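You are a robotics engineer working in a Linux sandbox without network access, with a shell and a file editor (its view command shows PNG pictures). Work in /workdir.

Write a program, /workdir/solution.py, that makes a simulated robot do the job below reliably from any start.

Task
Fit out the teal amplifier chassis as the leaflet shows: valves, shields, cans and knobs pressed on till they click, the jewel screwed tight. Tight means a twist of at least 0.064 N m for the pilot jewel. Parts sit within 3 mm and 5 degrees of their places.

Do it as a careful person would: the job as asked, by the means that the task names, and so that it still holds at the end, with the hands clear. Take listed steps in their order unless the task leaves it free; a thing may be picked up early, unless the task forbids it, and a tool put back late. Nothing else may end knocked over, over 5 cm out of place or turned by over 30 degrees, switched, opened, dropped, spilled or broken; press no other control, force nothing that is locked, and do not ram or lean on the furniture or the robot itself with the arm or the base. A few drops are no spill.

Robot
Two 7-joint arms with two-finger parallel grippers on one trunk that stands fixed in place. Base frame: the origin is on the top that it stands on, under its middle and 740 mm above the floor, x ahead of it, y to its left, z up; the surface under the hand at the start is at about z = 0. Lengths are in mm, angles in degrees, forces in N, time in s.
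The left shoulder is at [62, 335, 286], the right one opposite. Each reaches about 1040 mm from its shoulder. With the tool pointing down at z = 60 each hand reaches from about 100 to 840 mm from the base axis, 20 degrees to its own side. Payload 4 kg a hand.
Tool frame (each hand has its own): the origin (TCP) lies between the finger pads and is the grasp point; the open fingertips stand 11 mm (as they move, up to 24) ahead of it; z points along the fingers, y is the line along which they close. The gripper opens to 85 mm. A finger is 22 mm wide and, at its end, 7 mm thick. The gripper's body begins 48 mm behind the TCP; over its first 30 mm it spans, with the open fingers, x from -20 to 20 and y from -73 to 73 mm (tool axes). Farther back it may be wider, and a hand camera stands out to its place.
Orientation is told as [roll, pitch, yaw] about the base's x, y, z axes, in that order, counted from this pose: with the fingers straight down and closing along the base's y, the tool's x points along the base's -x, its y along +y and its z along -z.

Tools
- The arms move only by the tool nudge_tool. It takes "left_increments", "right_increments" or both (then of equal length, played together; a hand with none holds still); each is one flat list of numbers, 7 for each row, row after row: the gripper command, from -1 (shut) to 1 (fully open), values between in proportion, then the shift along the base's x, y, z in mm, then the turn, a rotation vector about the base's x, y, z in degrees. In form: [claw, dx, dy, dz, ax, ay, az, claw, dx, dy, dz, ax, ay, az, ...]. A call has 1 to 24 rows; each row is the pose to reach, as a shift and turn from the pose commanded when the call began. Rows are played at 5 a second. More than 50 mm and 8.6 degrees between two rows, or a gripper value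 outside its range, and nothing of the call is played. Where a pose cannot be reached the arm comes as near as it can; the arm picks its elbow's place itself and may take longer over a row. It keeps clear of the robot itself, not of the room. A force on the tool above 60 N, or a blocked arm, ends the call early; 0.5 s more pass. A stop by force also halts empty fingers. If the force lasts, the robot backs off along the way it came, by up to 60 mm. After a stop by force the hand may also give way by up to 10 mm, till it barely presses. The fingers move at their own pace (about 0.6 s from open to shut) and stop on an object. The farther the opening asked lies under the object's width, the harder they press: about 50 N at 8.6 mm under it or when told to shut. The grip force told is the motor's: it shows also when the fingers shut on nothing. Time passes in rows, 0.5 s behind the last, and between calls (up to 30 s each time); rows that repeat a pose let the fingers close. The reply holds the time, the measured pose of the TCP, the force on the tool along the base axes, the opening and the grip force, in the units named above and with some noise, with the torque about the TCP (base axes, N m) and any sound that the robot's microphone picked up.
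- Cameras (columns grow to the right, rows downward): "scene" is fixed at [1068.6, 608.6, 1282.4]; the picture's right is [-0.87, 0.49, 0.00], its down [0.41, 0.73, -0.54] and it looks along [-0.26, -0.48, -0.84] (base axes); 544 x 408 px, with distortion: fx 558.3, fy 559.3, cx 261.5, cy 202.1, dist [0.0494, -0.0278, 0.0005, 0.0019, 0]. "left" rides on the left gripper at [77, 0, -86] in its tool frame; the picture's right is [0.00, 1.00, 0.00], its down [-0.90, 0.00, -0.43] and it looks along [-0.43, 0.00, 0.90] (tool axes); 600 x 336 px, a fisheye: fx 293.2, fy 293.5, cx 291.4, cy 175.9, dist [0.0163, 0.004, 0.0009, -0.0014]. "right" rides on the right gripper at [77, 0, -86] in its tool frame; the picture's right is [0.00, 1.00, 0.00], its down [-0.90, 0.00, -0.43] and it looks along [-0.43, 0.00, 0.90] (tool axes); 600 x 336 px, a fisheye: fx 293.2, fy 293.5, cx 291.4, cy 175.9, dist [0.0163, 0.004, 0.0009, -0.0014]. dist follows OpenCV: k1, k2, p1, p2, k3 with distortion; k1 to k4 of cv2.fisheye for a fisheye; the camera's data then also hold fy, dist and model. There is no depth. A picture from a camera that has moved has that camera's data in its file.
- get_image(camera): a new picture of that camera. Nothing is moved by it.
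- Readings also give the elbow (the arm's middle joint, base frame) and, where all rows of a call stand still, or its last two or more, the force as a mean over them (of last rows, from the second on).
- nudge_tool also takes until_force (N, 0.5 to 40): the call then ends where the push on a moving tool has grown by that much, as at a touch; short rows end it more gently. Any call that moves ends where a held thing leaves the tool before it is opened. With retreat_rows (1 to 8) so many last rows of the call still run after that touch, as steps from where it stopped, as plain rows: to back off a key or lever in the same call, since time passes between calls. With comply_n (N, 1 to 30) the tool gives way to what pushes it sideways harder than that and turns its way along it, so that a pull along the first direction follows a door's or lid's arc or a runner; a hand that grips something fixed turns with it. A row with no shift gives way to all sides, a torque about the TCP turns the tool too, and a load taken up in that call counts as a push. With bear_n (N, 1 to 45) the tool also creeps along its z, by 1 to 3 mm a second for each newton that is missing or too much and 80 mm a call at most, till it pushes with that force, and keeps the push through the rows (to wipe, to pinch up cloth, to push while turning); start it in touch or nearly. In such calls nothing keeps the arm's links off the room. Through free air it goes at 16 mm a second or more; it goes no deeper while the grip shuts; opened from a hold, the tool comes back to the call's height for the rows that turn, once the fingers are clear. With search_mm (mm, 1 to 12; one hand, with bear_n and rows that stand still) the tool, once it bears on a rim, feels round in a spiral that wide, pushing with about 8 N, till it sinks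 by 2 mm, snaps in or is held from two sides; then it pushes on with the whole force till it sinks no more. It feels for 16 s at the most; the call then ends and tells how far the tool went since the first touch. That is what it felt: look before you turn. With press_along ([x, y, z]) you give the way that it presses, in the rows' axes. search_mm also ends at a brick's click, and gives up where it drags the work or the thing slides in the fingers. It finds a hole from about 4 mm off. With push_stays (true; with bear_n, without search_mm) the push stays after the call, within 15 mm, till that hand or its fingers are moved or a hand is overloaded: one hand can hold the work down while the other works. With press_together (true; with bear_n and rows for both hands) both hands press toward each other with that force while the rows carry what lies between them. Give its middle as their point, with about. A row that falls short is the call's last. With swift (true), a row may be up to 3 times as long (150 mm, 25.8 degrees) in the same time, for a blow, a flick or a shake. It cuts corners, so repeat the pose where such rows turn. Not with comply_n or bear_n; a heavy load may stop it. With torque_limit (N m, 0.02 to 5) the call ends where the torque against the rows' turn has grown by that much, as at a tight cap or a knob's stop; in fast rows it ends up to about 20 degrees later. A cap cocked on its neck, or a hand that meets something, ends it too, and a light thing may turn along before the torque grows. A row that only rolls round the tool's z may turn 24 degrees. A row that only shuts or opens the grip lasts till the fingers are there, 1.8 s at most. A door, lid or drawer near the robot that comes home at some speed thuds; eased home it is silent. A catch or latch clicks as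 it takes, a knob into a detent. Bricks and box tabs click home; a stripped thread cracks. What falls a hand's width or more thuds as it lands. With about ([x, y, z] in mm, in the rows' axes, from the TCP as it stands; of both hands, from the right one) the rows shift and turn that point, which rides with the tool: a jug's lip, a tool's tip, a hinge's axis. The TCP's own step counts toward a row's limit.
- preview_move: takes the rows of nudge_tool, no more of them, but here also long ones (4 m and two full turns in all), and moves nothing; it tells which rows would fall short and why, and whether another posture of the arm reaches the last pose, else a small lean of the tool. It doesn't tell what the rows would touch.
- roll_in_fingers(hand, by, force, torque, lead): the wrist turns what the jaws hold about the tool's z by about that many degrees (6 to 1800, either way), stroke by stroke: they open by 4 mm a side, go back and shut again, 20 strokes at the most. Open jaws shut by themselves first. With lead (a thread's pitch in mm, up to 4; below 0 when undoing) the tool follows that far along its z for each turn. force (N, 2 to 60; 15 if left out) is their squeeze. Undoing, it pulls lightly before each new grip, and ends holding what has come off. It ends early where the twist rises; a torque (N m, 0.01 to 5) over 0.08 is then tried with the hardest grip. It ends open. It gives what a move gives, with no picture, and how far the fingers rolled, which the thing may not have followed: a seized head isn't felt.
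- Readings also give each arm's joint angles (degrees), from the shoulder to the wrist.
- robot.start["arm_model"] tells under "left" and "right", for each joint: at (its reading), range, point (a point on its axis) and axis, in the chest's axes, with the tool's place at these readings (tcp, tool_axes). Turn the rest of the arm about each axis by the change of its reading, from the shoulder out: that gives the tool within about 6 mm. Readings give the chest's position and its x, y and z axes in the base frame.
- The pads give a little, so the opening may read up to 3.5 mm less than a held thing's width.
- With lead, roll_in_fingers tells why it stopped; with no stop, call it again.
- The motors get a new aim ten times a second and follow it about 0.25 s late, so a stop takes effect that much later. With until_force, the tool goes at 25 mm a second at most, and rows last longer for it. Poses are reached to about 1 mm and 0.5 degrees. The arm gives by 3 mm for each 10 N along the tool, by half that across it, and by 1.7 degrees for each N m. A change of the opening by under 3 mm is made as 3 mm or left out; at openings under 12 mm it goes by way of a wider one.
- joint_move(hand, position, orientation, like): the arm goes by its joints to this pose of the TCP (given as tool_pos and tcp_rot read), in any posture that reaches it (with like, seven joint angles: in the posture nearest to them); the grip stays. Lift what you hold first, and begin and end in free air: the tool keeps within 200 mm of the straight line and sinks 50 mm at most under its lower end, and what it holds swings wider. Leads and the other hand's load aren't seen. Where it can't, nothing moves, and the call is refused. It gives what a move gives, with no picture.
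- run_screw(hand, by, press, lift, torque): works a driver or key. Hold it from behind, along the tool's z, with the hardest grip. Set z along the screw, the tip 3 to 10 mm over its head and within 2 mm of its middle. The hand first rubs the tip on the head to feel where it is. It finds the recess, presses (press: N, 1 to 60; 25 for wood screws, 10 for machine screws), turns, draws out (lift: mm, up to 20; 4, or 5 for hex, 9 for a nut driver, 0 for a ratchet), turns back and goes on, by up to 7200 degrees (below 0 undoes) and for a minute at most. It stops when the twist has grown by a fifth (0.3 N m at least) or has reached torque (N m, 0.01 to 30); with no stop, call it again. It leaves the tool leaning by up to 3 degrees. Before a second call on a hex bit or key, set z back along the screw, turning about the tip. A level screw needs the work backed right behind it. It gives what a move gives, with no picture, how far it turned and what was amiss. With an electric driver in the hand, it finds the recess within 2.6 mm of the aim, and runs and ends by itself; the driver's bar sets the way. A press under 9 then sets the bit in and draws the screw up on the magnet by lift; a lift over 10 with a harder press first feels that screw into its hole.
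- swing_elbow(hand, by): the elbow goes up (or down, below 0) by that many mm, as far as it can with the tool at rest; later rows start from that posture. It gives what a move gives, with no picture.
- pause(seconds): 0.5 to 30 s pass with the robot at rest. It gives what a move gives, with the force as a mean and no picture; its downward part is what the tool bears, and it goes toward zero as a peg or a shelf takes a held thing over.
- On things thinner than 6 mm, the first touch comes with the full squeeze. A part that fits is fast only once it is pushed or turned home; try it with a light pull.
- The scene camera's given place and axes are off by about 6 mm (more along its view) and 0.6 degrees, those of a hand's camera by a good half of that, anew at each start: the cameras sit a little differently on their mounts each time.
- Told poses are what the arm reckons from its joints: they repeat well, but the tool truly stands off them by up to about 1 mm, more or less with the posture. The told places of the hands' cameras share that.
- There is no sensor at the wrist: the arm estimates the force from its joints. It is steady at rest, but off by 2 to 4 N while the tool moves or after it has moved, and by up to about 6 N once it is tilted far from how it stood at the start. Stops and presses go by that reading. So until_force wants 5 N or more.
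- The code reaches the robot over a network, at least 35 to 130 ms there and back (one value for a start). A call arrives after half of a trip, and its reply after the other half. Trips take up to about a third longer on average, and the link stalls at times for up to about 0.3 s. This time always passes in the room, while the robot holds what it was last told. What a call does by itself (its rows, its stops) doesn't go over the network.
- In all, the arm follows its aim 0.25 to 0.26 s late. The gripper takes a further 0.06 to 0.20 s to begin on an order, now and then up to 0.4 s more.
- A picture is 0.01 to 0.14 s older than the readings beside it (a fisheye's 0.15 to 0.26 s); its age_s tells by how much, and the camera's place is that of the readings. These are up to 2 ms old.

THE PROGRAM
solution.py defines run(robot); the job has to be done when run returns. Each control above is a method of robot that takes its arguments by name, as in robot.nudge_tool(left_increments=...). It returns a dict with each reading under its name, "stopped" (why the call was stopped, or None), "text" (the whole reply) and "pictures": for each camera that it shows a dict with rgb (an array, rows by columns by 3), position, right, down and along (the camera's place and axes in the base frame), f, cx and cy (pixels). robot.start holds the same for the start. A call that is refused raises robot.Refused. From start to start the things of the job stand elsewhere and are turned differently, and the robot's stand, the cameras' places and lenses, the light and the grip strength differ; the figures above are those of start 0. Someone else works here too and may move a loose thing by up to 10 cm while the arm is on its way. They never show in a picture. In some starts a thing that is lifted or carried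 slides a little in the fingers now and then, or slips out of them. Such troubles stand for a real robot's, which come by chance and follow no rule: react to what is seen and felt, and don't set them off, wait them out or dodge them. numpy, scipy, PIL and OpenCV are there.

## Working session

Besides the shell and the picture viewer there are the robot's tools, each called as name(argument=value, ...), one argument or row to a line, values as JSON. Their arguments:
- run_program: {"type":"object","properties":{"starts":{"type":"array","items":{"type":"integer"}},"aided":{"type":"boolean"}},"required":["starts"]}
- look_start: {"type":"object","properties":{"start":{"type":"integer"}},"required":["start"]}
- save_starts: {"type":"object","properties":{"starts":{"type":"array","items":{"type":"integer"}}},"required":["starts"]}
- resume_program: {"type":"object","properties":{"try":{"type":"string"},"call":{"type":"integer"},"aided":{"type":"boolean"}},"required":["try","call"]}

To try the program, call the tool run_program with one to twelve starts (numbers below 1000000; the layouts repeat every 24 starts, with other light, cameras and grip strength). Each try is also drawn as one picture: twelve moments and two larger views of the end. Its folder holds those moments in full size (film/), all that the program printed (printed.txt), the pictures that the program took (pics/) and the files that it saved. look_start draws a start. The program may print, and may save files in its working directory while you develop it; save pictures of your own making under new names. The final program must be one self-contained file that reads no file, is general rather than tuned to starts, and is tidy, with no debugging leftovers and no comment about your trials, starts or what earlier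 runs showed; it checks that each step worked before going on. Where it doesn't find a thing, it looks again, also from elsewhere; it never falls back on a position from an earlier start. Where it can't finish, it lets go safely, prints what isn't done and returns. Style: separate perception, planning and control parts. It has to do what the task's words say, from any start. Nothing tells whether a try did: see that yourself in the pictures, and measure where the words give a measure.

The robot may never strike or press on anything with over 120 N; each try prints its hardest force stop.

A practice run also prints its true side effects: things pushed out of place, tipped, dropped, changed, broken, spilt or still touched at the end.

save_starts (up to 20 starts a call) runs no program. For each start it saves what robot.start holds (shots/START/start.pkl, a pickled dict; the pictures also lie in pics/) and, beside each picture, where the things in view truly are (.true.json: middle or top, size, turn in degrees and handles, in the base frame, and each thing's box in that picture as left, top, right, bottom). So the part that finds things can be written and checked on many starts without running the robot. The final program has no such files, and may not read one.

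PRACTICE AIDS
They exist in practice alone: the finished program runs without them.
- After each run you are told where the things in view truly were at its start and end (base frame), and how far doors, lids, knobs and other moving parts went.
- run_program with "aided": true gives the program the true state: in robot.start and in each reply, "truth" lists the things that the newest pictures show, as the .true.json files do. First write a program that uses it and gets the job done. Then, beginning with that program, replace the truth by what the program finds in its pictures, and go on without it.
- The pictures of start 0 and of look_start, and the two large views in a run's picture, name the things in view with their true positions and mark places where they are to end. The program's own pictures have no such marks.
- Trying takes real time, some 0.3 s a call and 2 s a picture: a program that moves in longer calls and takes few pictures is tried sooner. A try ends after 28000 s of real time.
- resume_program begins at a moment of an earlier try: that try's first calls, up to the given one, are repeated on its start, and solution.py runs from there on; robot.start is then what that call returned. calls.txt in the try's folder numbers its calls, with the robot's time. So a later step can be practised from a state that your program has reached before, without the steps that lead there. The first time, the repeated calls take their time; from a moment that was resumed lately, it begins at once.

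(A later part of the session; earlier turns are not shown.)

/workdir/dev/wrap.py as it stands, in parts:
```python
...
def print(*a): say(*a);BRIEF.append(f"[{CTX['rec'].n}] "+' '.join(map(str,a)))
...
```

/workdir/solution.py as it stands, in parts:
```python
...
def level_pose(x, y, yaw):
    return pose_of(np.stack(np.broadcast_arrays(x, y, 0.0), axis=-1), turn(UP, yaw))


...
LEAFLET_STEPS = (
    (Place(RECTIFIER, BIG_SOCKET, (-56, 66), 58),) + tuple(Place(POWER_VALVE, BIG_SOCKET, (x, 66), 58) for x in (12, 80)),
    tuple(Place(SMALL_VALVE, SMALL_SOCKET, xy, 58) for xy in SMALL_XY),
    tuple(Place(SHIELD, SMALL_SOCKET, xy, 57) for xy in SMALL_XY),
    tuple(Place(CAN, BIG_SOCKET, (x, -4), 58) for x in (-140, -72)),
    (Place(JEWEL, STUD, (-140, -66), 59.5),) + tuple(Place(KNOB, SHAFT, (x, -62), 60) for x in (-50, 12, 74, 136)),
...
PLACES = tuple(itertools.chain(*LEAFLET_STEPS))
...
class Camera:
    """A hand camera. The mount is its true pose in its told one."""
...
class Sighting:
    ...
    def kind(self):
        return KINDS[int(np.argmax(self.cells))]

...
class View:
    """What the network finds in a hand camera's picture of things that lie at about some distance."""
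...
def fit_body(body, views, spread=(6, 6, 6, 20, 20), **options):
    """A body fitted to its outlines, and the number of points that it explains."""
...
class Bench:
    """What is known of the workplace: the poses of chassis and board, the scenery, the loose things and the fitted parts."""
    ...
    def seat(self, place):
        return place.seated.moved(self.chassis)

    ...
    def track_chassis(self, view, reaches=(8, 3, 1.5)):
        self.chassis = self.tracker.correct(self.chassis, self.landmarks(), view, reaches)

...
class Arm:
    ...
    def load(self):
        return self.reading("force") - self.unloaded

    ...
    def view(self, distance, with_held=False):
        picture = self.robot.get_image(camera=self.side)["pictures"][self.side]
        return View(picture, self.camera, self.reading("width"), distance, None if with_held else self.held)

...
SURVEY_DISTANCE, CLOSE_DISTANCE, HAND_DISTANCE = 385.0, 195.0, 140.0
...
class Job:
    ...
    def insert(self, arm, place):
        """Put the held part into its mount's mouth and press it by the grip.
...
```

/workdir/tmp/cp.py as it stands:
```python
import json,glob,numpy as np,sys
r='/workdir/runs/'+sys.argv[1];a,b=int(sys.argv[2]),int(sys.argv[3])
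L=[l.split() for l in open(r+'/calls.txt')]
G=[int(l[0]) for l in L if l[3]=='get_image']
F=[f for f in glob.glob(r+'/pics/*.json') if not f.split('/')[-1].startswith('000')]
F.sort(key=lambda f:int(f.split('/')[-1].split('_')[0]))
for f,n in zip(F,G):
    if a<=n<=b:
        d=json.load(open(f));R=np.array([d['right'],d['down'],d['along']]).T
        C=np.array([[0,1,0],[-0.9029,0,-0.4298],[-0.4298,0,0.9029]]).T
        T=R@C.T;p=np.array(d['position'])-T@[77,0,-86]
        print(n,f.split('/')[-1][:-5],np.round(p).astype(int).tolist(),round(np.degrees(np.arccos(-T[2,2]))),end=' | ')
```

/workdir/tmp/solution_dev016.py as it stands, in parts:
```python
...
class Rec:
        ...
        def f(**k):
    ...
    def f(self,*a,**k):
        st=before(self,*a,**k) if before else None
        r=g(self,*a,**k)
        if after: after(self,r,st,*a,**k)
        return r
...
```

run_program(
  starts=[212,213,214,215,216,219,224,227,228,230,231,233],
)

```text
start 212: the program ran to its end; ended at 1671 s after 799 calls; force stops 0; side effects: none; picture: runs/069_start212/film.png
truly, at the start (base frame, mm): valve amplifier chassis middle [535.0, -63.0, 62.0], turned -96.0 degrees; small valve middle [444.0, 365.0, 12.0], turned 151.0 degrees; small valve middle [603.0, 368.0, 10.0], turned 38.0 degrees; small valve middle [515.0, 321.0, 22.0], turned 31.0 degrees; valve shield middle [689.0, 225.0, 25.0], turned 110.0 degrees; valve shield middle [435.0, 282.0, 25.0], turned 168.0 degrees; valve shield middle [624.0, -323.0, 25.0], turned -91.0 degrees; power valve middle [475.0, -375.0, 60.0], turned -90.0 degrees; power valve middle [475.0, 220.0, 60.0], turned -90.0 degrees; rectifier valve middle [342.0, -282.0, 16.0], turned -32.0 degrees;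 capacitor can middle [765.0, -442.0, 16.0], turned 78.0 degrees; capacitor can middle [492.0, -453.0, 16.0], turned 124.0 degrees; control knob middle [672.0, -464.0, 10.0], turned 83.0 degrees; control knob middle [767.0, -268.0, 10.0], turned -134.0 degrees; control knob middle [633.0, 364.0, 10.0], turned 45.0 degrees; control knob middle [697.0, 159.0, 22.0], turned -9.0 degrees
truly, at the end (base frame, mm): valve amplifier chassis middle [536.0, -63.0, 62.0], turned -96.0 degrees; valve shield middle [531.0, -125.0, 88.0], turned 177.0 degrees; valve shield middle [538.0, -64.0, 88.0], turned 137.0 degrees; valve shield middle [525.0, -187.0, 88.0], turned 29.0 degrees; power valve middle [593.0, -150.0, 105.0], turned -122.0 degrees; power valve middle [601.0, -83.0, 105.0], turned -19.0 degrees; rectifier valve middle [607.0, -15.0, 98.0], turned -137.0 degrees; capacitor can middle [547.0, 76.0, 88.0], turned 149.0 degrees; capacitor can middle [540.0, 9.0, 88.0], turned -171.0 degrees; control knob middle [466.0, -130.0, 70.0], turned 91.0 degrees; control knob middle [460.0, -192.0, 70.0], turned 158.0 degrees; control knob middle [473.0, -69.0, 70.0], turned -29.0 degrees; control knob middle [480.0, -7.0, 70.0], turned 170.0 degrees; pilot jewel middle [485.0, 83.0, 71.0], turned -105.0 degrees; red patch lead middle [600.0, -496.0, 3.0]; green patch plug middle [393.0, 424.0, 7.0], turned 80.0 degrees
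All parts are fitted.

start 213: the program ran to its end; ended at 1994 s after 962 calls; force stops 0; side effects: none; picture: runs/069_start213/film.png
truly, at the start (base frame, mm): valve amplifier chassis middle [615.0, -40.0, 62.0], turned 90.0 degrees; small valve middle [574.0, 257.0, 22.0], turned 148.0 degrees; small valve middle [713.0, 279.0, 22.0], turned -6.0 degrees; small valve middle [690.0, 232.0, 22.0], turned 23.0 degrees; valve shield middle [683.0, 376.0, 15.0], turned -165.0 degrees; valve shield middle [511.0, 355.0, 21.0], turned 132.0 degrees; valve shield middle [705.0, -422.0, 25.0], turned -83.0 degrees; power valve middle [706.0, -461.0, 18.0], turned 88.0 degrees; power valve middle [525.0, 220.0, 60.0], turned -90.0 degrees; rectifier valve middle [773.0, -368.0, 28.0], turned 112.0 degrees; capacitor can middle [553.0, -348.0, 28.0], turned 25.0 degrees; capacitor can middle [425.0, -370.0, 16.0], turned -151.0 degrees; control knob middle [568.0, -272.0, 22.0], turned -130.0 degrees; control knob middle [812.0, -265.0, 16.0], turned 169.0 degrees; control knob middle [751.0, 323.0, 22.0], turned 142.0 degrees; control knob middle [689.0, 187.0, 22.0], turned -7.0 degrees
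truly, at the end (base frame, mm): valve amplifier chassis middle [616.0, -40.0, 62.0], turned 90.0 degrees; small valve middle [614.0, -40.0, 86.0], turned 79.0 degrees; small valve middle [614.0, 22.0, 86.0], turned 86.0 degrees; valve shield middle [614.0, 22.0, 88.0], turned -155.0 degrees; valve shield middle [614.0, -40.0, 88.0], turned -23.0 degrees; valve shield middle [614.0, 84.0, 88.0], turned -135.0 degrees; power valve middle [550.0, 40.0, 105.0], turned 128.0 degrees; power valve middle [550.0, -28.0, 105.0], turned 108.0 degrees; rectifier valve middle [550.0, -96.0, 98.0], turned 131.0 degrees; capacitor can middle [620.0, -180.0, 88.0], turned -64.0 degrees; capacitor can middle [620.0, -112.0, 88.0], turned 73.0 degrees; control knob middle [678.0, -90.0, 70.0], turned 110.0 degrees; control knob middle [678.0, 96.0, 70.0], turned -94.0 degrees; control knob middle [678.0, -28.0, 70.0], turned 128.0 degrees; control knob middle [678.0, 34.0, 70.0], turned -69.0 degrees; pilot jewel middle [682.0, -180.0, 71.0], turned -30.0 degrees
valve shield: something is in the part's way
All parts are fitted.

start 214: the program ran to its end; ended at 1732 s after 798 calls; force stops 0; side effects: none; picture: runs/069_start214/film.png
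truly, at the start (base frame, mm): valve amplifier chassis middle [615.0, -77.0, 62.0], turned 86.0 degrees; small valve middle [702.0, 199.0, 22.0], turned -24.0 degrees; small valve middle [662.0, 281.0, 22.0], turned -108.0 degrees; small valve middle [438.0, 169.0, 22.0], turned -98.0 degrees; valve shield middle [577.0, 173.0, 25.0], turned -43.0 degrees; valve shield middle [520.0, 340.0, 25.0], turned 28.0 degrees; valve shield middle [623.0, -457.0, 15.0], turned -179.0 degrees; power valve middle [632.0, -314.0, 30.0], turned 161.0 degrees; power valve middle [649.0, 154.0, 30.0], turned -28.0 degrees; rectifier valve middle [362.0, -290.0, 16.0], turned 36.0 degrees; capacitor can middle [456.0, -443.0, 21.0], turned -91.0 degrees; capacitor can middle [383.0, -364.0, 16.0], turned -119.0 degrees; control knob middle [580.0, -358.0, 22.0], turned 65.0 degrees; control knob middle [735.0, -443.0, 10.0], turned -170.0 degrees; control knob middle [507.0, 159.0, 22.0], turned -147.0 degrees; control knob middle [644.0, 354.0, 16.0], turned 45.0 degrees
truly, at the end (base frame, mm): valve amplifier chassis middle [616.0, -77.0, 62.0], turned 86.0 degrees; valve shield middle [624.0, 46.0, 88.0], turned 57.0 degrees; valve shield middle [619.0, -15.0, 88.0], turned 59.0 degrees; valve shield middle [614.0, -77.0, 88.0], turned 42.0 degrees; power valve middle [556.0, 7.0, 105.0], turned -55.0 degrees; power valve middle [551.0, -60.0, 105.0], turned -154.0 degrees; rectifier valve middle [546.0, -128.0, 98.0], turned -8.0 degrees; capacitor can middle [615.0, -149.0, 88.0], turned -82.0 degrees; capacitor can middle [610.0, -217.0, 88.0], turned 32.0 degrees; control knob middle [684.0, -8.0, 70.0], turned -159.0 degrees; control knob middle [688.0, 54.0, 70.0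], turned -78.0 degrees; control knob middle [679.0, -70.0, 70.0], turned 61.0 degrees; control knob middle [674.0, -132.0, 70.0], turned -160.0 degrees; pilot jewel middle [672.0, -222.0, 71.0], turned -17.0 degrees; red patch lead middle [600.0, -496.0, 3.0]; green patch plug middle [393.0, 424.0, 7.0], turned 80.0 degrees
power valve: the part has slid in the fingers
capacitor can: the part has slid in the fingers
All parts are fitted.

start 215: the program ran to its end; ended at 1964 s after 925 calls; force stops 0; side effects: none; picture: runs/069_start215/film.png
truly, at the start (base frame, mm): valve amplifier chassis middle [627.0, 27.0, 62.0], turned 66.0 degrees; small valve middle [584.0, 409.0, 15.0], turned 28.0 degrees; small valve middle [524.0, 405.0, 16.0], turned 143.0 degrees; small valve middle [748.0, 380.0, 22.0], turned 1.0 degrees; valve shield middle [624.0, 364.0, 25.0], turned -115.0 degrees; valve shield middle [683.0, 412.0, 13.0], turned -178.0 degrees; valve shield middle [622.0, -273.0, 25.0], turned 134.0 degrees; power valve middle [653.0, -408.0, 25.0], turned -65.0 degrees; power valve middle [525.0, 270.0, 60.0], turned -90.0 degrees; rectifier valve middle [729.0, -282.0, 28.0], turned -174.0 degrees; capacitor can middle [784.0, -393.0, 16.0], turned 56.0 degrees; capacitor can middle [486.0, -411.0, 16.0], turned -156.0 degrees; control knob middle [579.0, -369.0, 22.0], turned -2.0 degrees; control knob middle [814.0, -228.0, 10.0], turned 84.0 degrees; control knob middle [617.0, 301.0, 22.0], turned -90.0 degrees; control knob middle [701.0, 357.0, 22.0], turned 79.0 degrees
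truly, at the end (base frame, mm): valve amplifier chassis middle [628.0, 27.0, 62.0], turned 66.0 degrees; small valve middle [651.0, 84.0, 86.0], turned -69.0 degrees; small valve middle [626.0, 28.0, 86.0], turned 122.0 degrees; valve shield middle [651.0, 84.0, 88.0], turned -72.0 degrees; valve shield middle [626.0, 28.0, 88.0], turned -70.0 degrees; valve shield middle [677.0, 141.0, 88.0], turned -94.0 degrees; power valve middle [572.0, 65.0, 105.0], turned -82.0 degrees; power valve middle [600.0, 127.0, 105.0], turned -85.0 degrees; rectifier valve middle [545.0, 3.0, 98.0], turned 161.0 degrees; capacitor can middle [574.0, -102.0, 88.0], turned 0.0 degrees; capacitor can middle [602.0, -40.0, 88.0], turned -120.0 degrees; control knob middle [689.0, 13.0, 70.0], turned -97.0 degrees; control knob middle [664.0, -44.0, 70.0], turned 68.0 degrees; control knob middle [715.0, 69.0, 70.0], turned 165.0 degrees; control knob middle [740.0, 126.0, 70.0], turned 76.0 degrees; pilot jewel middle [631.0, -128.0, 71.0], turned 72.0 degrees
capacitor can: something is in the fingers' way
All parts are fitted.

start 216: the program ran to its end; ended at 2385 s after 1133 calls; force stops 0; side effects: none; picture: runs/069_start216/film.png
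truly, at the start (base frame, mm): valve amplifier chassis middle [580.0, 24.0, 62.0], turned 13.0 degrees; small valve middle [463.0, 369.0, 10.0], turned 87.0 degrees; small valve middle [671.0, 194.0, 22.0], turned 172.0 degrees; small valve middle [679.0, 272.0, 22.0], turned 97.0 degrees; valve shield middle [618.0, 274.0, 25.0], turned 146.0 degrees; valve shield middle [624.0, 328.0, 25.0], turned -59.0 degrees; valve shield middle [450.0, -268.0, 25.0], turned 153.0 degrees; power valve middle [510.0, -462.0, 18.0], turned 136.0 degrees; power valve middle [539.0, 382.0, 18.0], turned 92.0 degrees; rectifier valve middle [614.0, -441.0, 16.0], turned -83.0 degrees; capacitor can middle [567.0, -335.0, 28.0], turned -75.0 degrees; capacitor can middle [689.0, -451.0, 16.0], turned -179.0 degrees; control knob middle [749.0, -433.0, 16.0], turned -127.0 degrees; control knob middle [727.0, -292.0, 22.0], turned -12.0 degrees; control knob middle [497.0, 266.0, 22.0], turned 31.0 degrees; control knob middle [691.0, 371.0, 12.0], turned -179.0 degrees
truly, at the end (base frame, mm): valve amplifier chassis middle [581.0, 24.0, 62.0], turned 13.0 degrees; small valve middle [581.0, 26.0, 86.0], turned -82.0 degrees; small valve middle [641.0, 40.0, 86.0], turned -135.0 degrees; valve shield middle [701.0, 54.0, 88.0], turned 52.0 degrees; valve shield middle [641.0, 40.0, 88.0], turned 30.0 degrees; valve shield middle [581.0, 26.0, 88.0], turned -76.0 degrees; power valve middle [644.0, 107.0, 105.0], turned -127.0 degrees; power valve middle [578.0, 91.0, 105.0], turned 158.0 degrees; rectifier valve middle [511.0, 75.0, 98.0], turned 168.0 degrees; capacitor can middle [512.0, 3.0, 88.0], turned -139.0 degrees; capacitor can middle [446.0, -12.0, 88.0], turned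 -64.0 degrees; control knob middle [547.0, -48.0, 70.0], turned -51.0 degrees; control knob middle [667.0, -19.0, 70.0], turned 26.0 degrees; control knob middle [728.0, -5.0, 70.0], turned 76.0 degrees; control knob middle [607.0, -34.0, 70.0], turned 112.0 degrees; pilot jewel middle [460.0, -73.0, 71.0], turned 163.0 degrees
power valve: the part slipped out
rectifier valve: the part slipped out
rectifier valve: no part is at hand
valve shield: the part slipped out
valve shield: no part is at hand
All parts are fitted.

start 219: the program ran to its end; ended at 1874 s after 857 calls; force stops 0; side effects: none; picture: runs/069_start219/film.png
truly, at the start (base frame, mm): valve amplifier chassis middle [630.0, -49.0, 62.0], turned -161.0 degrees; small valve middle [683.0, 243.0, 22.0], turned -168.0 degrees; small valve middle [652.0, 271.0, 22.0], turned -19.0 degrees; small valve middle [561.0, 336.0, 22.0], turned -59.0 degrees; valve shield middle [549.0, 444.0, 13.0], turned -103.0 degrees; valve shield middle [654.0, 332.0, 25.0], turned 1.0 degrees; valve shield middle [736.0, -398.0, 19.0], turned 24.0 degrees; power valve middle [683.0, -418.0, 21.0], turned -157.0 degrees; power valve middle [677.0, 407.0, 26.0], turned 64.0 degrees; rectifier valve middle [440.0, -257.0, 16.0], turned -148.0 degrees; capacitor can middle [675.0, -248.0, 28.0], turned 65.0 degrees; capacitor can middle [543.0, -404.0, 16.0], turned -91.0 degrees; control knob middle [562.0, -246.0, 22.0], turned 108.0 degrees; control knob middle [467.0, -390.0, 10.0], turned 140.0 degrees; control knob middle [745.0, 215.0, 22.0], turned 71.0 degrees; control knob middle [741.0, 388.0, 22.0], turned 26.0 degrees
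truly, at the end (base frame, mm): valve amplifier chassis middle [631.0, -49.0, 62.0], turned -161.0 degrees; small valve middle [573.0, -71.0, 86.0], turned 100.0 degrees; small valve middle [514.0, -91.0, 86.0], turned 38.0 degrees; valve shield middle [573.0, -71.0, 88.0], turned -40.0 degrees; valve shield middle [631.0, -51.0, 88.0], turned 110.0 degrees; valve shield middle [514.0, -91.0, 88.0], turned 29.0 degrees; power valve middle [577.0, -137.0, 105.0], turned -118.0 degrees; power valve middle [641.0, -115.0, 105.0], turned 148.0 degrees; rectifier valve middle [705.0, -93.0, 98.0], turned -79.0 degrees; capacitor can middle [698.0, -22.0, 88.0], turned 116.0 degrees; capacitor can middle [762.0, 1.0, 88.0], turned -180.0 degrees; control knob middle [599.0, 6.0, 70.0], turned -72.0 degrees; control knob middle [482.0, -34.0, 70.0], turned -34.0 degrees; control knob middle [541.0, -14.0, 70.0], turned -64.0 degrees; control knob middle [658.0, 26.0, 70.0], turned -79.0 degrees; pilot jewel middle [742.0, 59.0, 71.0], turned 53.0 degrees
All parts are fitted.

start 224: the program ran to its end; ended at 1949 s after 940 calls; force stops 0; side effects: none; picture: runs/069_start224/film.png
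truly, at the start (base frame, mm): valve amplifier chassis middle [615.0, 10.0, 62.0], turned 90.0 degrees; small valve middle [723.0, 413.0, 10.0], turned -45.0 degrees; small valve middle [628.0, 228.0, 22.0], turned 89.0 degrees; small valve middle [601.0, 431.0, 10.0], turned 66.0 degrees; valve shield middle [676.0, 312.0, 25.0], turned 91.0 degrees; valve shield middle [567.0, 343.0, 25.0], turned 165.0 degrees; valve shield middle [674.0, -211.0, 25.0], turned -104.0 degrees; power valve middle [666.0, -263.0, 30.0], turned -136.0 degrees; power valve middle [525.0, 270.0, 60.0], turned -90.0 degrees; rectifier valve middle [516.0, -460.0, 16.0], turned 113.0 degrees; capacitor can middle [648.0, -447.0, 19.0], turned -170.0 degrees; capacitor can middle [551.0, -208.0, 28.0], turned 19.0 degrees; control knob middle [819.0, -183.0, 10.0], turned -97.0 degrees; control knob middle [547.0, -382.0, 16.0], turned -173.0 degrees; control knob middle [724.0, 362.0, 22.0], turned 130.0 degrees; control knob middle [621.0, 290.0, 22.0], turned -60.0 degrees
truly, at the end (base frame, mm): valve amplifier chassis middle [616.0, 10.0, 62.0], turned 90.0 degrees; small valve middle [614.0, 72.0, 86.0], turned 101.0 degrees; small valve middle [614.0, 10.0, 86.0], turned 86.0 degrees; valve shield middle [614.0, 72.0, 88.0], turned 54.0 degrees; valve shield middle [614.0, 10.0, 88.0], turned 73.0 degrees; valve shield middle [614.0, 134.0, 88.0], turned -58.0 degrees; power valve middle [549.0, 90.0, 106.0], turned 147.0 degrees; power valve middle [550.0, 22.0, 105.0], turned -49.0 degrees; rectifier valve middle [550.0, -46.0, 98.0], turned -156.0 degrees; capacitor can middle [620.0, -62.0, 88.0], turned 155.0 degrees; capacitor can middle [620.0, -130.0, 88.0], turned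 -19.0 degrees; control knob middle [678.0, 84.0, 70.0], turned -90.0 degrees; control knob middle [678.0, 146.0, 70.0], turned -142.0 degrees; control knob middle [678.0, 22.0, 70.0], turned 164.0 degrees; control knob middle [678.0, -40.0, 70.0], turned -98.0 degrees; pilot jewel middle [682.0, -130.0, 71.0], turned -79.0 degrees
small valve: no part is at hand
All parts are fitted.

start 227: the program ran to its end; ended at 1741 s after 836 calls; force stops 0; side effects: none; picture: runs/069_start227/film.png
truly, at the start (base frame, mm): valve amplifier chassis middle [615.0, 10.0, 62.0], turned 90.0 degrees; small valve middle [519.0, 419.0, 10.0], turned 21.0 degrees; small valve middle [714.0, 218.0, 22.0], turned -94.0 degrees; small valve middle [697.0, 379.0, 22.0], turned 46.0 degrees; valve shield middle [521.0, 372.0, 25.0], turned -77.0 degrees; valve shield middle [642.0, 340.0, 25.0], turned 173.0 degrees; valve shield middle [765.0, -261.0, 25.0], turned -158.0 degrees; power valve middle [525.0, -325.0, 60.0], turned -90.0 degrees; power valve middle [619.0, 419.0, 26.0], turned 20.0 degrees; rectifier valve middle [814.0, -361.0, 24.0], turned -101.0 degrees; capacitor can middle [757.0, -398.0, 16.0], turned 118.0 degrees; capacitor can middle [687.0, -399.0, 16.0], turned 59.0 degrees; control knob middle [467.0, -300.0, 10.0], turned -25.0 degrees; control knob middle [514.0, -421.0, 10.0], turned -56.0 degrees; control knob middle [746.0, 338.0, 22.0], turned -106.0 degrees; control knob middle [746.0, 386.0, 22.0], turned -137.0 degrees
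truly, at the end (base frame, mm): valve amplifier chassis middle [616.0, 10.0, 62.0], turned 90.0 degrees; small valve middle [614.0, 72.0, 86.0], turned 86.0 degrees; small valve middle [614.0, 10.0, 86.0], turned 83.0 degrees; valve shield middle [614.0, 134.0, 88.0], turned 17.0 degrees; valve shield middle [614.0, 72.0, 88.0], turned 92.0 degrees; valve shield middle [614.0, 10.0, 88.0], turned -94.0 degrees; power valve middle [550.0, 22.0, 105.0], turned -163.0 degrees; power valve middle [550.0, 90.0, 105.0], turned -55.0 degrees; rectifier valve middle [550.0, -46.0, 98.0], turned -64.0 degrees; capacitor can middle [620.0, -62.0, 88.0], turned 170.0 degrees; capacitor can middle [620.0, -130.0, 88.0], turned -63.0 degrees; control knob middle [678.0, 84.0, 70.0], turned -144.0 degrees; control knob middle [678.0, 146.0, 70.0], turned 140.0 degrees; control knob middle [678.0, -40.0, 70.0], turned -142.0 degrees; control knob middle [678.0, 22.0, 70.0], turned -153.0 degrees; pilot jewel middle [682.0, -130.0, 71.0], turned 59.0 degrees
All parts are fitted.

start 228: the program ran to its end; ended at 2154 s after 1054 calls; force stops 0; side effects: none; picture: runs/069_start228/film.png
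truly, at the start (base frame, mm): valve amplifier chassis middle [565.0, -40.0, 62.0], turned 90.0 degrees; small valve middle [438.0, 306.0, 22.0], turned 119.0 degrees; small valve middle [703.0, 160.0, 22.0], turned 12.0 degrees; small valve middle [528.0, 368.0, 10.0], turned 127.0 degrees; valve shield middle [637.0, 369.0, 13.0], turned 158.0 degrees; valve shield middle [600.0, 285.0, 25.0], turned 146.0 degrees; valve shield middle [760.0, -444.0, 13.0], turned -152.0 degrees; power valve middle [632.0, -337.0, 30.0], turned 54.0 degrees; power valve middle [475.0, 220.0, 60.0], turned -90.0 degrees; rectifier valve middle [402.0, -292.0, 16.0], turned 31.0 degrees; capacitor can middle [491.0, -434.0, 23.0], turned -56.0 degrees; capacitor can middle [555.0, -415.0, 28.0], turned 78.0 degrees; control knob middle [720.0, -257.0, 22.0], turned -173.0 degrees; control knob middle [609.0, -465.0, 12.0], turned 178.0 degrees; control knob middle [523.0, 301.0, 22.0], turned -174.0 degrees; control knob middle [630.0, 224.0, 22.0], turned -87.0 degrees
truly, at the end (base frame, mm): valve amplifier chassis middle [566.0, -40.0, 62.0], turned 90.0 degrees; valve shield middle [564.0, 22.0, 88.0], turned 60.0 degrees; valve shield middle [564.0, -40.0, 88.0], turned -56.0 degrees; valve shield middle [564.0, 84.0, 88.0], turned 99.0 degrees; power valve middle [500.0, 40.0, 105.0], turned 56.0 degrees; power valve middle [500.0, -28.0, 105.0], turned 128.0 degrees; rectifier valve middle [500.0, -96.0, 98.0], turned 130.0 degrees; capacitor can middle [570.0, -112.0, 88.0], turned 43.0 degrees; capacitor can middle [570.0, -180.0, 88.0], turned -59.0 degrees; control knob middle [628.0, -90.0, 70.0], turned 78.0 degrees; control knob middle [628.0, 96.0, 70.0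], turned 18.0 degrees; control knob middle [628.0, 34.0, 70.0], turned -153.0 degrees; control knob middle [628.0, -28.0, 70.0], turned -173.0 degrees; pilot jewel middle [632.0, -180.0, 71.0], turned 160.0 degrees; red patch lead middle [600.0, -496.0, 3.0]; green patch plug middle [393.0, 424.0, 7.0], turned 80.0 degrees
power valve: the part has slid in the fingers
valve shield: something is in the part's way
All parts are fitted.

start 230: the program ran to its end; ended at 2046 s after 987 calls; force stops 0; side effects: none; picture: runs/069_start230/film.png
truly, at the start (base frame, mm): valve amplifier chassis middle [595.0, -16.0, 62.0], turned 79.0 degrees; small valve middle [512.0, 308.0, 22.0], turned -22.0 degrees; small valve middle [674.0, 255.0, 22.0], turned -93.0 degrees; small valve middle [585.0, 297.0, 22.0], turned -141.0 degrees; valve shield middle [446.0, 364.0, 18.0], turned 133.0 degrees; valve shield middle [647.0, 324.0, 25.0], turned -164.0 degrees; valve shield middle [577.0, -282.0, 25.0], turned -156.0 degrees; power valve middle [383.0, -305.0, 18.0], turned 114.0 degrees; power valve middle [475.0, 220.0, 60.0], turned -90.0 degrees; rectifier valve middle [722.0, -326.0, 28.0], turned -42.0 degrees; capacitor can middle [436.0, -489.0, 16.0], turned 44.0 degrees; capacitor can middle [657.0, -379.0, 28.0], turned 13.0 degrees; control knob middle [566.0, -456.0, 12.0], turned -56.0 degrees; control knob middle [762.0, -425.0, 15.0], turned 47.0 degrees; control knob middle [700.0, 220.0, 22.0], turned -90.0 degrees; control knob middle [575.0, 360.0, 10.0], turned 147.0 degrees
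truly, at the end (base frame, mm): valve amplifier chassis middle [596.0, -16.0, 62.0], turned 79.0 degrees; valve shield middle [594.0, -16.0, 88.0], turned -8.0 degrees; valve shield middle [618.0, 106.0, 88.0], turned 80.0 degrees; valve shield middle [606.0, 45.0, 88.0], turned -93.0 degrees; power valve middle [547.0, 75.0, 105.0], turned -71.0 degrees; power valve middle [534.0, 9.0, 105.0], turned -133.0 degrees; rectifier valve middle [520.0, -58.0, 98.0], turned 162.0 degrees; capacitor can middle [573.0, -154.0, 88.0], turned -155.0 degrees; capacitor can middle [586.0, -87.0, 88.0], turned -122.0 degrees; control knob middle [671.0, 45.0, 70.0], turned 131.0 degrees; control knob middle [659.0, -16.0, 70.0], turned -162.0 degrees; control knob middle [683.0, 105.0, 70.0], turned 29.0 degrees; control knob middle [647.0, -77.0, 70.0], turned -136.0 degrees; pilot jewel middle [634.0, -166.0, 71.0], turned 79.0 degrees; red patch lead middle [600.0, -496.0, 3.0]; green patch plug middle [393.0, 424.0, 7.0], turned 80.0 degrees
valve shield: the part slipped out
All parts are fitted.

start 231: the program ran to its end; ended at 1944 s after 911 calls; force stops 0; side effects: none; picture: runs/069_start231/film.png
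truly, at the start (base frame, mm): valve amplifier chassis middle [666.0, 1.0, 62.0], turned -91.0 degrees; small valve middle [496.0, 423.0, 10.0], turned 50.0 degrees; small valve middle [612.0, 226.0, 22.0], turned 107.0 degrees; small valve middle [532.0, 381.0, 22.0], turned 124.0 degrees; valve shield middle [697.0, 280.0, 25.0], turned -56.0 degrees; valve shield middle [651.0, 369.0, 25.0], turned -73.0 degrees; valve shield middle [569.0, -358.0, 25.0], turned 3.0 degrees; power valve middle [438.0, -180.0, 18.0], turned 177.0 degrees; power valve middle [525.0, 270.0, 60.0], turned -90.0 degrees; rectifier valve middle [424.0, -274.0, 16.0], turned -138.0 degrees; capacitor can middle [768.0, -297.0, 28.0], turned -7.0 degrees; capacitor can middle [493.0, -338.0, 28.0], turned 14.0 degrees; control knob middle [546.0, -409.0, 10.0], turned 43.0 degrees; control knob middle [792.0, -396.0, 10.0], turned 21.0 degrees; control knob middle [700.0, 232.0, 22.0], turned -66.0 degrees; control knob middle [727.0, 425.0, 12.0], turned 180.0 degrees
truly, at the end (base frame, mm): valve amplifier chassis middle [667.0, 1.0, 62.0], turned -91.0 degrees; small valve middle [667.0, -61.0, 86.0], turned -144.0 degrees; small valve middle [669.0, 1.0, 86.0], turned 161.0 degrees; small valve middle [667.0, -123.0, 86.0], turned -92.0 degrees; valve shield middle [667.0, -61.0, 88.0], turned -145.0 degrees; valve shield middle [666.0, -123.0, 88.0], turned -166.0 degrees; valve shield middle [669.0, 1.0, 88.0], turned 133.0 degrees; power valve middle [731.0, -80.0, 105.0], turned -158.0 degrees; power valve middle [732.0, -12.0, 105.0], turned 155.0 degrees; rectifier valve middle [734.0, 56.0, 98.0], turned -33.0 degrees; capacitor can middle [665.0, 141.0, 88.0], turned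 137.0 degrees; capacitor can middle [664.0, 73.0, 88.0], turned 146.0 degrees; control knob middle [604.0, -10.0, 70.0], turned 42.0 degrees; control knob middle [603.0, -72.0, 70.0], turned -7.0 degrees; control knob middle [606.0, 52.0, 70.0], turned 159.0 degrees; control knob middle [602.0, -134.0, 70.0], turned 47.0 degrees
pilot jewel: no part is at hand
All parts are fitted.

start 233: the program ran to its end; ended at 2069 s after 968 calls; force stops 0; side effects: none; picture: runs/069_start233/film.png
truly, at the start (base frame, mm): valve amplifier chassis middle [567.0, 51.0, 62.0], turned -4.0 degrees; small valve middle [443.0, 327.0, 22.0], turned 71.0 degrees; small valve middle [594.0, 357.0, 10.0], turned -113.0 degrees; small valve middle [608.0, 194.0, 22.0], turned 84.0 degrees; valve shield middle [585.0, 250.0, 25.0], turned 133.0 degrees; valve shield middle [665.0, 261.0, 25.0], turned 88.0 degrees; valve shield middle [544.0, -257.0, 25.0], turned -119.0 degrees; power valve middle [625.0, -465.0, 20.0], turned 179.0 degrees; power valve middle [475.0, 220.0, 60.0], turned -90.0 degrees; rectifier valve middle [332.0, -257.0, 16.0], turned -8.0 degrees; capacitor can middle [739.0, -449.0, 16.0], turned -147.0 degrees; capacitor can middle [442.0, -347.0, 27.0], turned -94.0 degrees; control knob middle [503.0, -330.0, 22.0], turned 5.0 degrees; control knob middle [490.0, -442.0, 12.0], turned 178.0 degrees; control knob middle [520.0, 360.0, 10.0], turned -159.0 degrees; control knob middle [703.0, 360.0, 10.0], turned 139.0 degrees
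truly, at the end (base frame, mm): valve amplifier chassis middle [568.0, 51.0, 62.0], turned -4.0 degrees; small valve middle [630.0, 48.0, 86.0], turned -49.0 degrees; small valve middle [568.0, 53.0, 86.0], turned -139.0 degrees; valve shield middle [692.0, 44.0, 88.0], turned -81.0 degrees; valve shield middle [568.0, 53.0, 88.0], turned -53.0 degrees; valve shield middle [630.0, 48.0, 88.0], turned -168.0 degrees; power valve middle [585.0, 116.0, 105.0], turned 50.0 degrees; power valve middle [653.0, 111.0, 105.0], turned 153.0 degrees; rectifier valve middle [517.0, 121.0, 98.0], turned -4.0 degrees; capacitor can middle [428.0, 57.0, 88.0], turned -61.0 degrees; capacitor can middle [496.0, 52.0, 88.0], turned -154.0 degrees; control knob middle [699.0, -21.0, 70.0], turned -24.0 degrees; control knob middle [513.0, -7.0, 70.0], turned 131.0 degrees; control knob middle [637.0, -16.0, 70.0], turned 125.0 degrees; control knob middle [575.0, -12.0, 70.0], turned -90.0 degrees; pilot jewel middle [423.0, -5.0, 71.0], turned 150.0 degrees
control knob: no part is at hand
control knob: the part has slid in the fingers
All parts are fitted.
```

```bash
cd /workdir && cmp solution.py tmp/sol_069.py && cmp solution.py runs/069_start224/solution.py && echo same; python3 - <<'E'
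import glob,cv2,numpy as np,re
rows=[]
for s in (224,231):
    fs=sorted(glob.glob(f'runs/069_start{s}/pics/*.png'),key=lambda f:int(re.findall(r'/(\d+)_',f)[-1]))
    print(s,[f.split('/')[-1] for f in fs[-6:]])
    ims=[cv2.resize(cv2.imread(f),(600,336)) for f in fs[-6:]]
    rows+= [np.hstack(ims[:3]),np.hstack(ims[3:])]
cv2.imwrite('tmp/view.png',np.vstack(rows))
E
python3 tmp/cp.py 069_start224 100 300 | tr '|' '\n' | awk '{printf "%s |", $0; if (NR%5==0) print ""}'; echo; cat src/b3_view.py | sed -n 1,60p; grep -n -A22 "^def fit_body" solution.py; cat runs/069_start224/pics/$(ls runs/069_start224/pics | grep json | sort -n | tail -1)
```

```text
same
224 ['986_left.png', '990_left.png', '992_left.png', '994_left.png', '997_left.png', '1000_left.png']
231 ['960_left.png', '964_left.png', '966_left.png', '968_left.png', '970_left.png', '972_left.png']
101 126_right [503, -503, 105] 23  | 103 129_right [535, -461, 114] 18  | 108 134_right [516, -467, 81] 33  | 115 142_right [539, -29, 200] 60  | 117 145_right [539, -29, 122] 60  |
 132 161_left [469, 221, 126] 39  | 134 163_left [518, 235, 152] 16  | 136 165_left [516, 296, 154] 21  | 139 169_left [523, 269, 109] 1  | 144 174_left [549, 20, 210] 1  |
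 146 176_left [548, 21, 132] 1  | 163 195_right [649, -284, 127] 13  | 165 197_right [647, -255, 128] 10  | 167 199_right [626, -270, 121] 26  | 171 203_right [680, -281, 91] 30  |
 178 211_right [538, 99, 223] 60  | 180 213_right [538, 100, 146] 60  | 196 231_left [595, 273, 106] 27  | 198 233_left [632, 237, 121] 5  | 200 235_left [654, 284, 100] 32  |
 204 240_left [622, 227, 89] 15  | 209 245_left [772, 299, 68] 15  | 216 253_left [737, 359, 88] 40  | 218 255_left [728, 313, 108] 25  | 221 258_left [754, 287, 120] 10  |
 225 262_left [768, 306, 81] 60  | 231 269_left [615, 20, 201] 30  | 233 271_left [615, 20, 122] 30  | 247 286_left [718, 403, 110] 3  | 250 289_left [692, 377, 100] 22  |
 254 293_left [723, 376, 105] 23  | 258 298_left [726, 415, 74] 1  | 264 304_left [666, 253, 66] 1  | 270 311_left [674, 241, 120] 4  | 274 315_left [688, 227, 117] 13  |
 276 317_left [674, 264, 120] 7  | 280 321_left [664, 258, 85] 45  | 286 328_left [613, 88, 196] 45  | 288 330_left [612, 88, 119] 45  |  |



PIXELS_PER_MM = 1.5


@dataclass(eq=False)
class Camera:
    """A hand camera. The mount is its true pose in its told one."""
    mount: np.ndarray = field(default_factory=lambda: np.eye(4))


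@dataclass(eq=False)
class Sighting:
    """A thing in one view: its cells by kind, the ray to its middle and its axis (short where unsure)."""
    view: "View"
    cells: np.ndarray
    local_ray: np.ndarray
    local_axis: np.ndarray

    @property
    def kind(self):
        return KINDS[int(np.argmax(self.cells))]

    @property
    def ray(self):
        return self.view.pose[:3, :3] @ self.local_ray

    @property
    def axis(self):
        return self.view.pose[:3, :3] @ self.local_axis

    def at_height(self, z):
        return self.view.eye + self.ray * (z - self.view.eye[2]) / min(self.ray[2], -0.01)


class View:
    """What the network finds in a hand camera's picture of things that lie at about some distance."""

    def __init__(self, picture, camera, opening, distance, load=None):
        self.camera, self.lens, self.range = camera, Fisheye(picture), 1.7 * distance
        axes = np.column_stack([picture["right"], picture["down"], picture["along"]])
        self.told = pose_of(picture["position"], Rotation.from_matrix(axes).as_matrix())
        rgb = np.ascontiguousarray(picture["rgb"])
        scale = min(PIXELS_PER_MM * distance / picture["f"], 1.4)
        size = [16 * round(pixels * scale / 16) for pixels in rgb.shape[1::-1]]
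        method = cv2.INTER_AREA if scale < 0.9 else cv2.INTER_LINEAR
        chances, to_middle, axes = segment(cv2.resize(rgb, size, interpolation=method))
        self.cell = 2 * np.divide(rgb.shape[1::-1], size)
        hidden = finger_mask(self.lens, camera.mount, opening, rgb.shape[:2], load) | (cv2.blur(rgb, (5, 5)).max(axis=-1) < 3)
        self.clear = cv2.resize(hidden.astype(np.float32), chances.shape[1::-1], interpolation=cv2.INTER_AREA) == 0
        self.clear[[0, -1]] = self.clear[:, [0, -1]] = False
        cells = np.dstack(np.indices(self.clear.shape)[::-1])
        self.part_chance = chances[..., 1:1 + len(PART_KINDS)].sum(axis=-1)
        fixture_chance = chances[..., 1:1 + len(KINDS)].sum(axis=-1) - self.part_chance
        self.sightings, self.outlines = [], {}
        for loose, chance, usable in ((True, self.part_chance, self.clear),
                                      (False, fixture_chance, self.clear & (self.part_chance < 0.3))):
            inside = usable & (chance > 0.5)
            self.sightings += self._group((cells + to_middle)[inside], chances[inside], axes[inside])
            self.outlines[loose] = self._trace(chance, usable, cells, cells + to_middle)
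538:def fit_body(body, views, spread=(6, 6, 6, 20, 20), **options):
539-    """A body fitted to its outlines, and the number of points that it explains."""
540-    frame = frame_along(body.axis)
541-
542-    def build(values):
543-        return [Body(body.kind, body.centre + values[:3], unit(frame @ [*np.radians(values[3:]), 1]))]
544-
545-    fit = fit_outlines(build, np.array(spread, float), views, **options)
546-    return build(fit.values)[0], fit.explained
547-
548-
549-def meeting_point(sightings):
550-    """The point nearest to the sightings' rays, and its largest distance from one of them."""
551-    across = np.array([np.eye(3) - np.outer(s.ray, s.ray) for s in sightings])
552-    eyes = np.array([s.view.eye for s in sightings])
553-    point = np.linalg.lstsq(across.sum(axis=0), np.einsum("nij,nj->i", across, eyes), rcond=None)[0]
554-    return point, np.linalg.norm(np.einsum("nij,nj->ni", across, point - eyes), axis=1).max()
555-
556-
557-def match_sightings(sightings):
558-    """Group the sightings of one thing from different views, the best borne out groups first."""
559-    eyes, rays = np.array([s.view.eye for s in sightings]), np.array([s.ray for s in sightings])
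560-    shares = unit([s.cells for s in sightings])
{"position": [568.6, -25.1, 239.1], "right": [-0.8657, 0.5005, -0.0023], "down": [0.4373, 0.7585, 0.4831], "along": [0.2435, 0.4173, -0.8755], "f": 293.2, "cx": 291.4, "cy": 175.9, "fy": 293.5, "dist": [0.0163, 0.004, 0.0009, -0.0014], "model": "fisheye", "age_s": 0.195}
```

View /workdir/tmp/view.png

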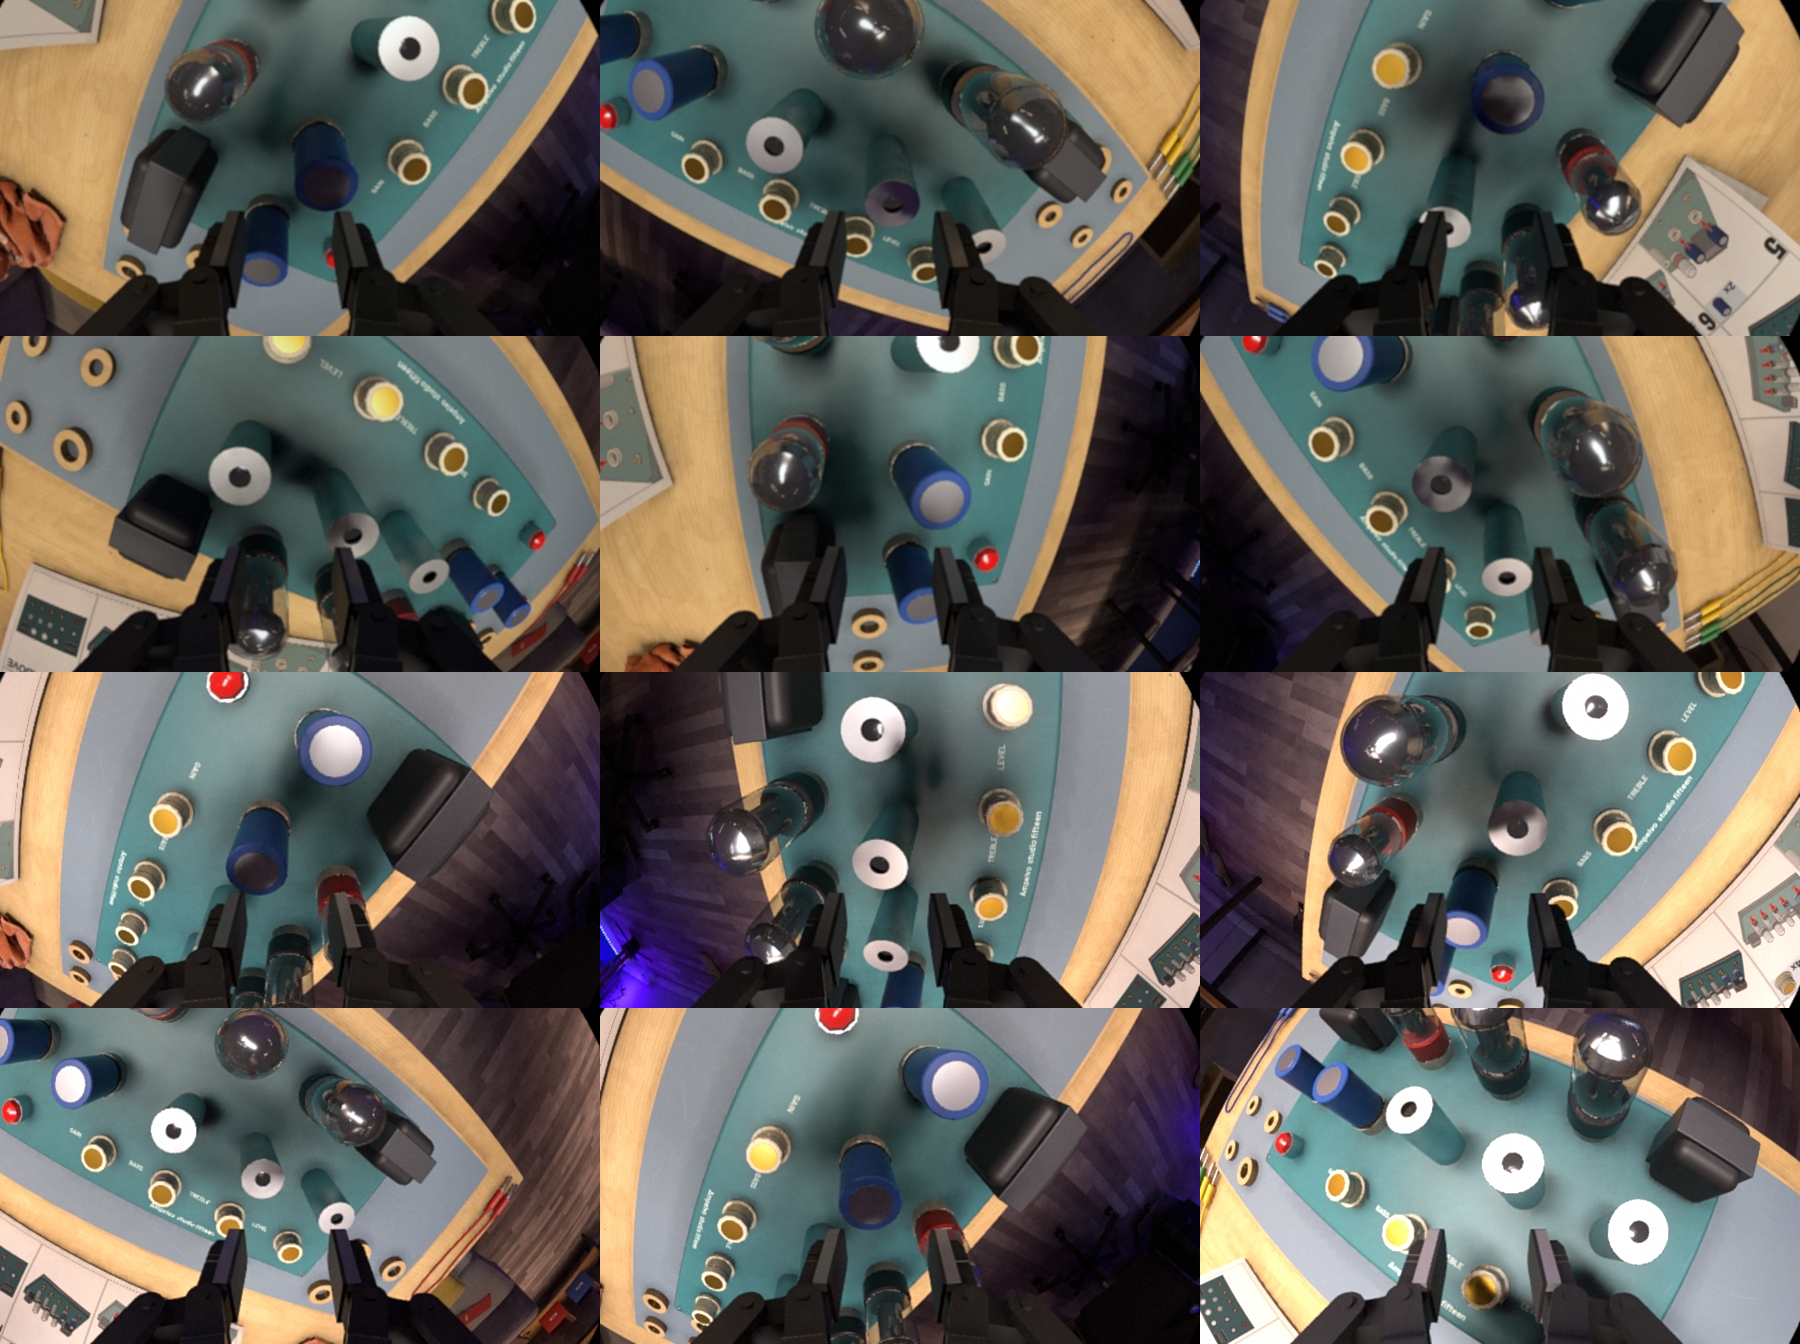

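```bash
cd /workdir && grep -n -A14 "^class Bench" solution.py | cut -c1-140; cat > tmp/tilt224.py <<'E'
import sys,glob,json,re
sys.dont_write_bytecode=True;sys.path.insert(0,'/workdir/tmp')
from sol_069 import *
r='/workdir/runs/069_start224/pics/'
def view(f,cam,w):
    d=json.load(open(f));d['rgb']=cv2.imread(f[:-4]+'png')[...,::-1].copy()
    return View(d,cam,w,CLOSE_DISTANCE)
fs=sorted(glob.glob(r+'*.json'),key=lambda f:int(re.findall(r'/(\d+)_',f)[-1]))
cam=Camera();b=Bench([cam]);b.chassis=level_pose(616,10,90);b.fitted=list(PLACES)
V=[view(f,cam,35) for f in fs[-6:]]
for _ in range(3):
    for v in V: b.track_chassis(v,(14,7,3,1.5))
print('chassis',b.chassis[:2,3].round(1))
for p in LEAFLET_STEPS[0]:
    s=b.seat(p);q,n=fit_body(s,V,(3,3,3,10,10))
    print(p.kind.name,s.centre.round(0),'offset',(q.centre-s.centre).round(1),'tilt',round(float(q.tilt),1),'points',round(float(n)))
E
timeout 200 python3 tmp/tilt224.py; cmp solution.py tmp/sol_069.py && echo unchanged
```

```text
720:class Bench:
721-    """What is known of the workplace: the poses of chassis and board, the scenery, the loose things and the fitted parts."""
722-
723-    def __init__(self, cameras):
724-        self.chassis, self.board, self.tracker = None, None, Tracker(cameras)
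725-        self.scenery, self.loose, self.fitted = [], [], []
726-
727-    @property
728-    def part_count(self):
729-        return len(self.fitted) + sum(body.kind in PART_KINDS for body in self.loose)
730-
731-    def seat(self, place):
732-        return place.seated.moved(self.chassis)
733-
734-    def is_over_deck(self, point):
unchanged
Traceback (most recent call last):
  File "/workdir/tmp/tilt224.py", line 12, in <module>
    for v in V: b.track_chassis(v,(14,7,3,1.5))
                ~~~~~~~~~~~~~~~^^^^^^^^^^^^^^^^
  File "/workdir/tmp/sol_069.py", line 775, in track_chassis
    self.chassis = self.tracker.correct(self.chassis, self.landmarks(), view, reaches)
                   ~~~~~~~~~~~~~~~~~~~~^^^^^^^^^^^^^^^^^^^^^^^^^^^^^^^^^^^^^^^^^^^^^^^
  File "/workdir/tmp/sol_069.py", line 655, in correct
    gain = self.covariance @ effect.T @ np.linalg.inv(effect @ self.covariance @ effect.T + noise)
           ~~~~~~~~~~~~~~~~^~~~~~~~~~
ValueError: matmul: Input operand 1 has a mismatch in its core dimension 0, with gufunc signature (n?,k),(k,m?)->(n?,m?) (size 9 is different from 15)
```

```bash
cd /workdir && sed -i 's/b=Bench(\[cam\])/b=Bench([cam,Camera()])/' tmp/tilt224.py && timeout 200 python3 tmp/tilt224.py; cmp solution.py tmp/sol_069.py && echo unchanged; cat runs/069_start*/printed.txt | sed 's/.*: //' | sort | uniq -c
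```

```text
chassis [615.7   9.3]
rectifier valve [550. -47.  97.] offset [-0.1 -0.2 -0.2] tilt 0.7 points 223
power valve [550.  21. 104.] offset [-0.1  0.1  0.3] tilt 0.1 points 300
power valve [550.  89. 104.] offset [-1.2  0.3  2.1] tilt 1.6 points 264
unchanged
     12 All parts are fitted.
      5 no part is at hand
      1 something is in the fingers' way
      2 something is in the part's way
      4 the part has slid in the fingers
      4 the part slipped out
```

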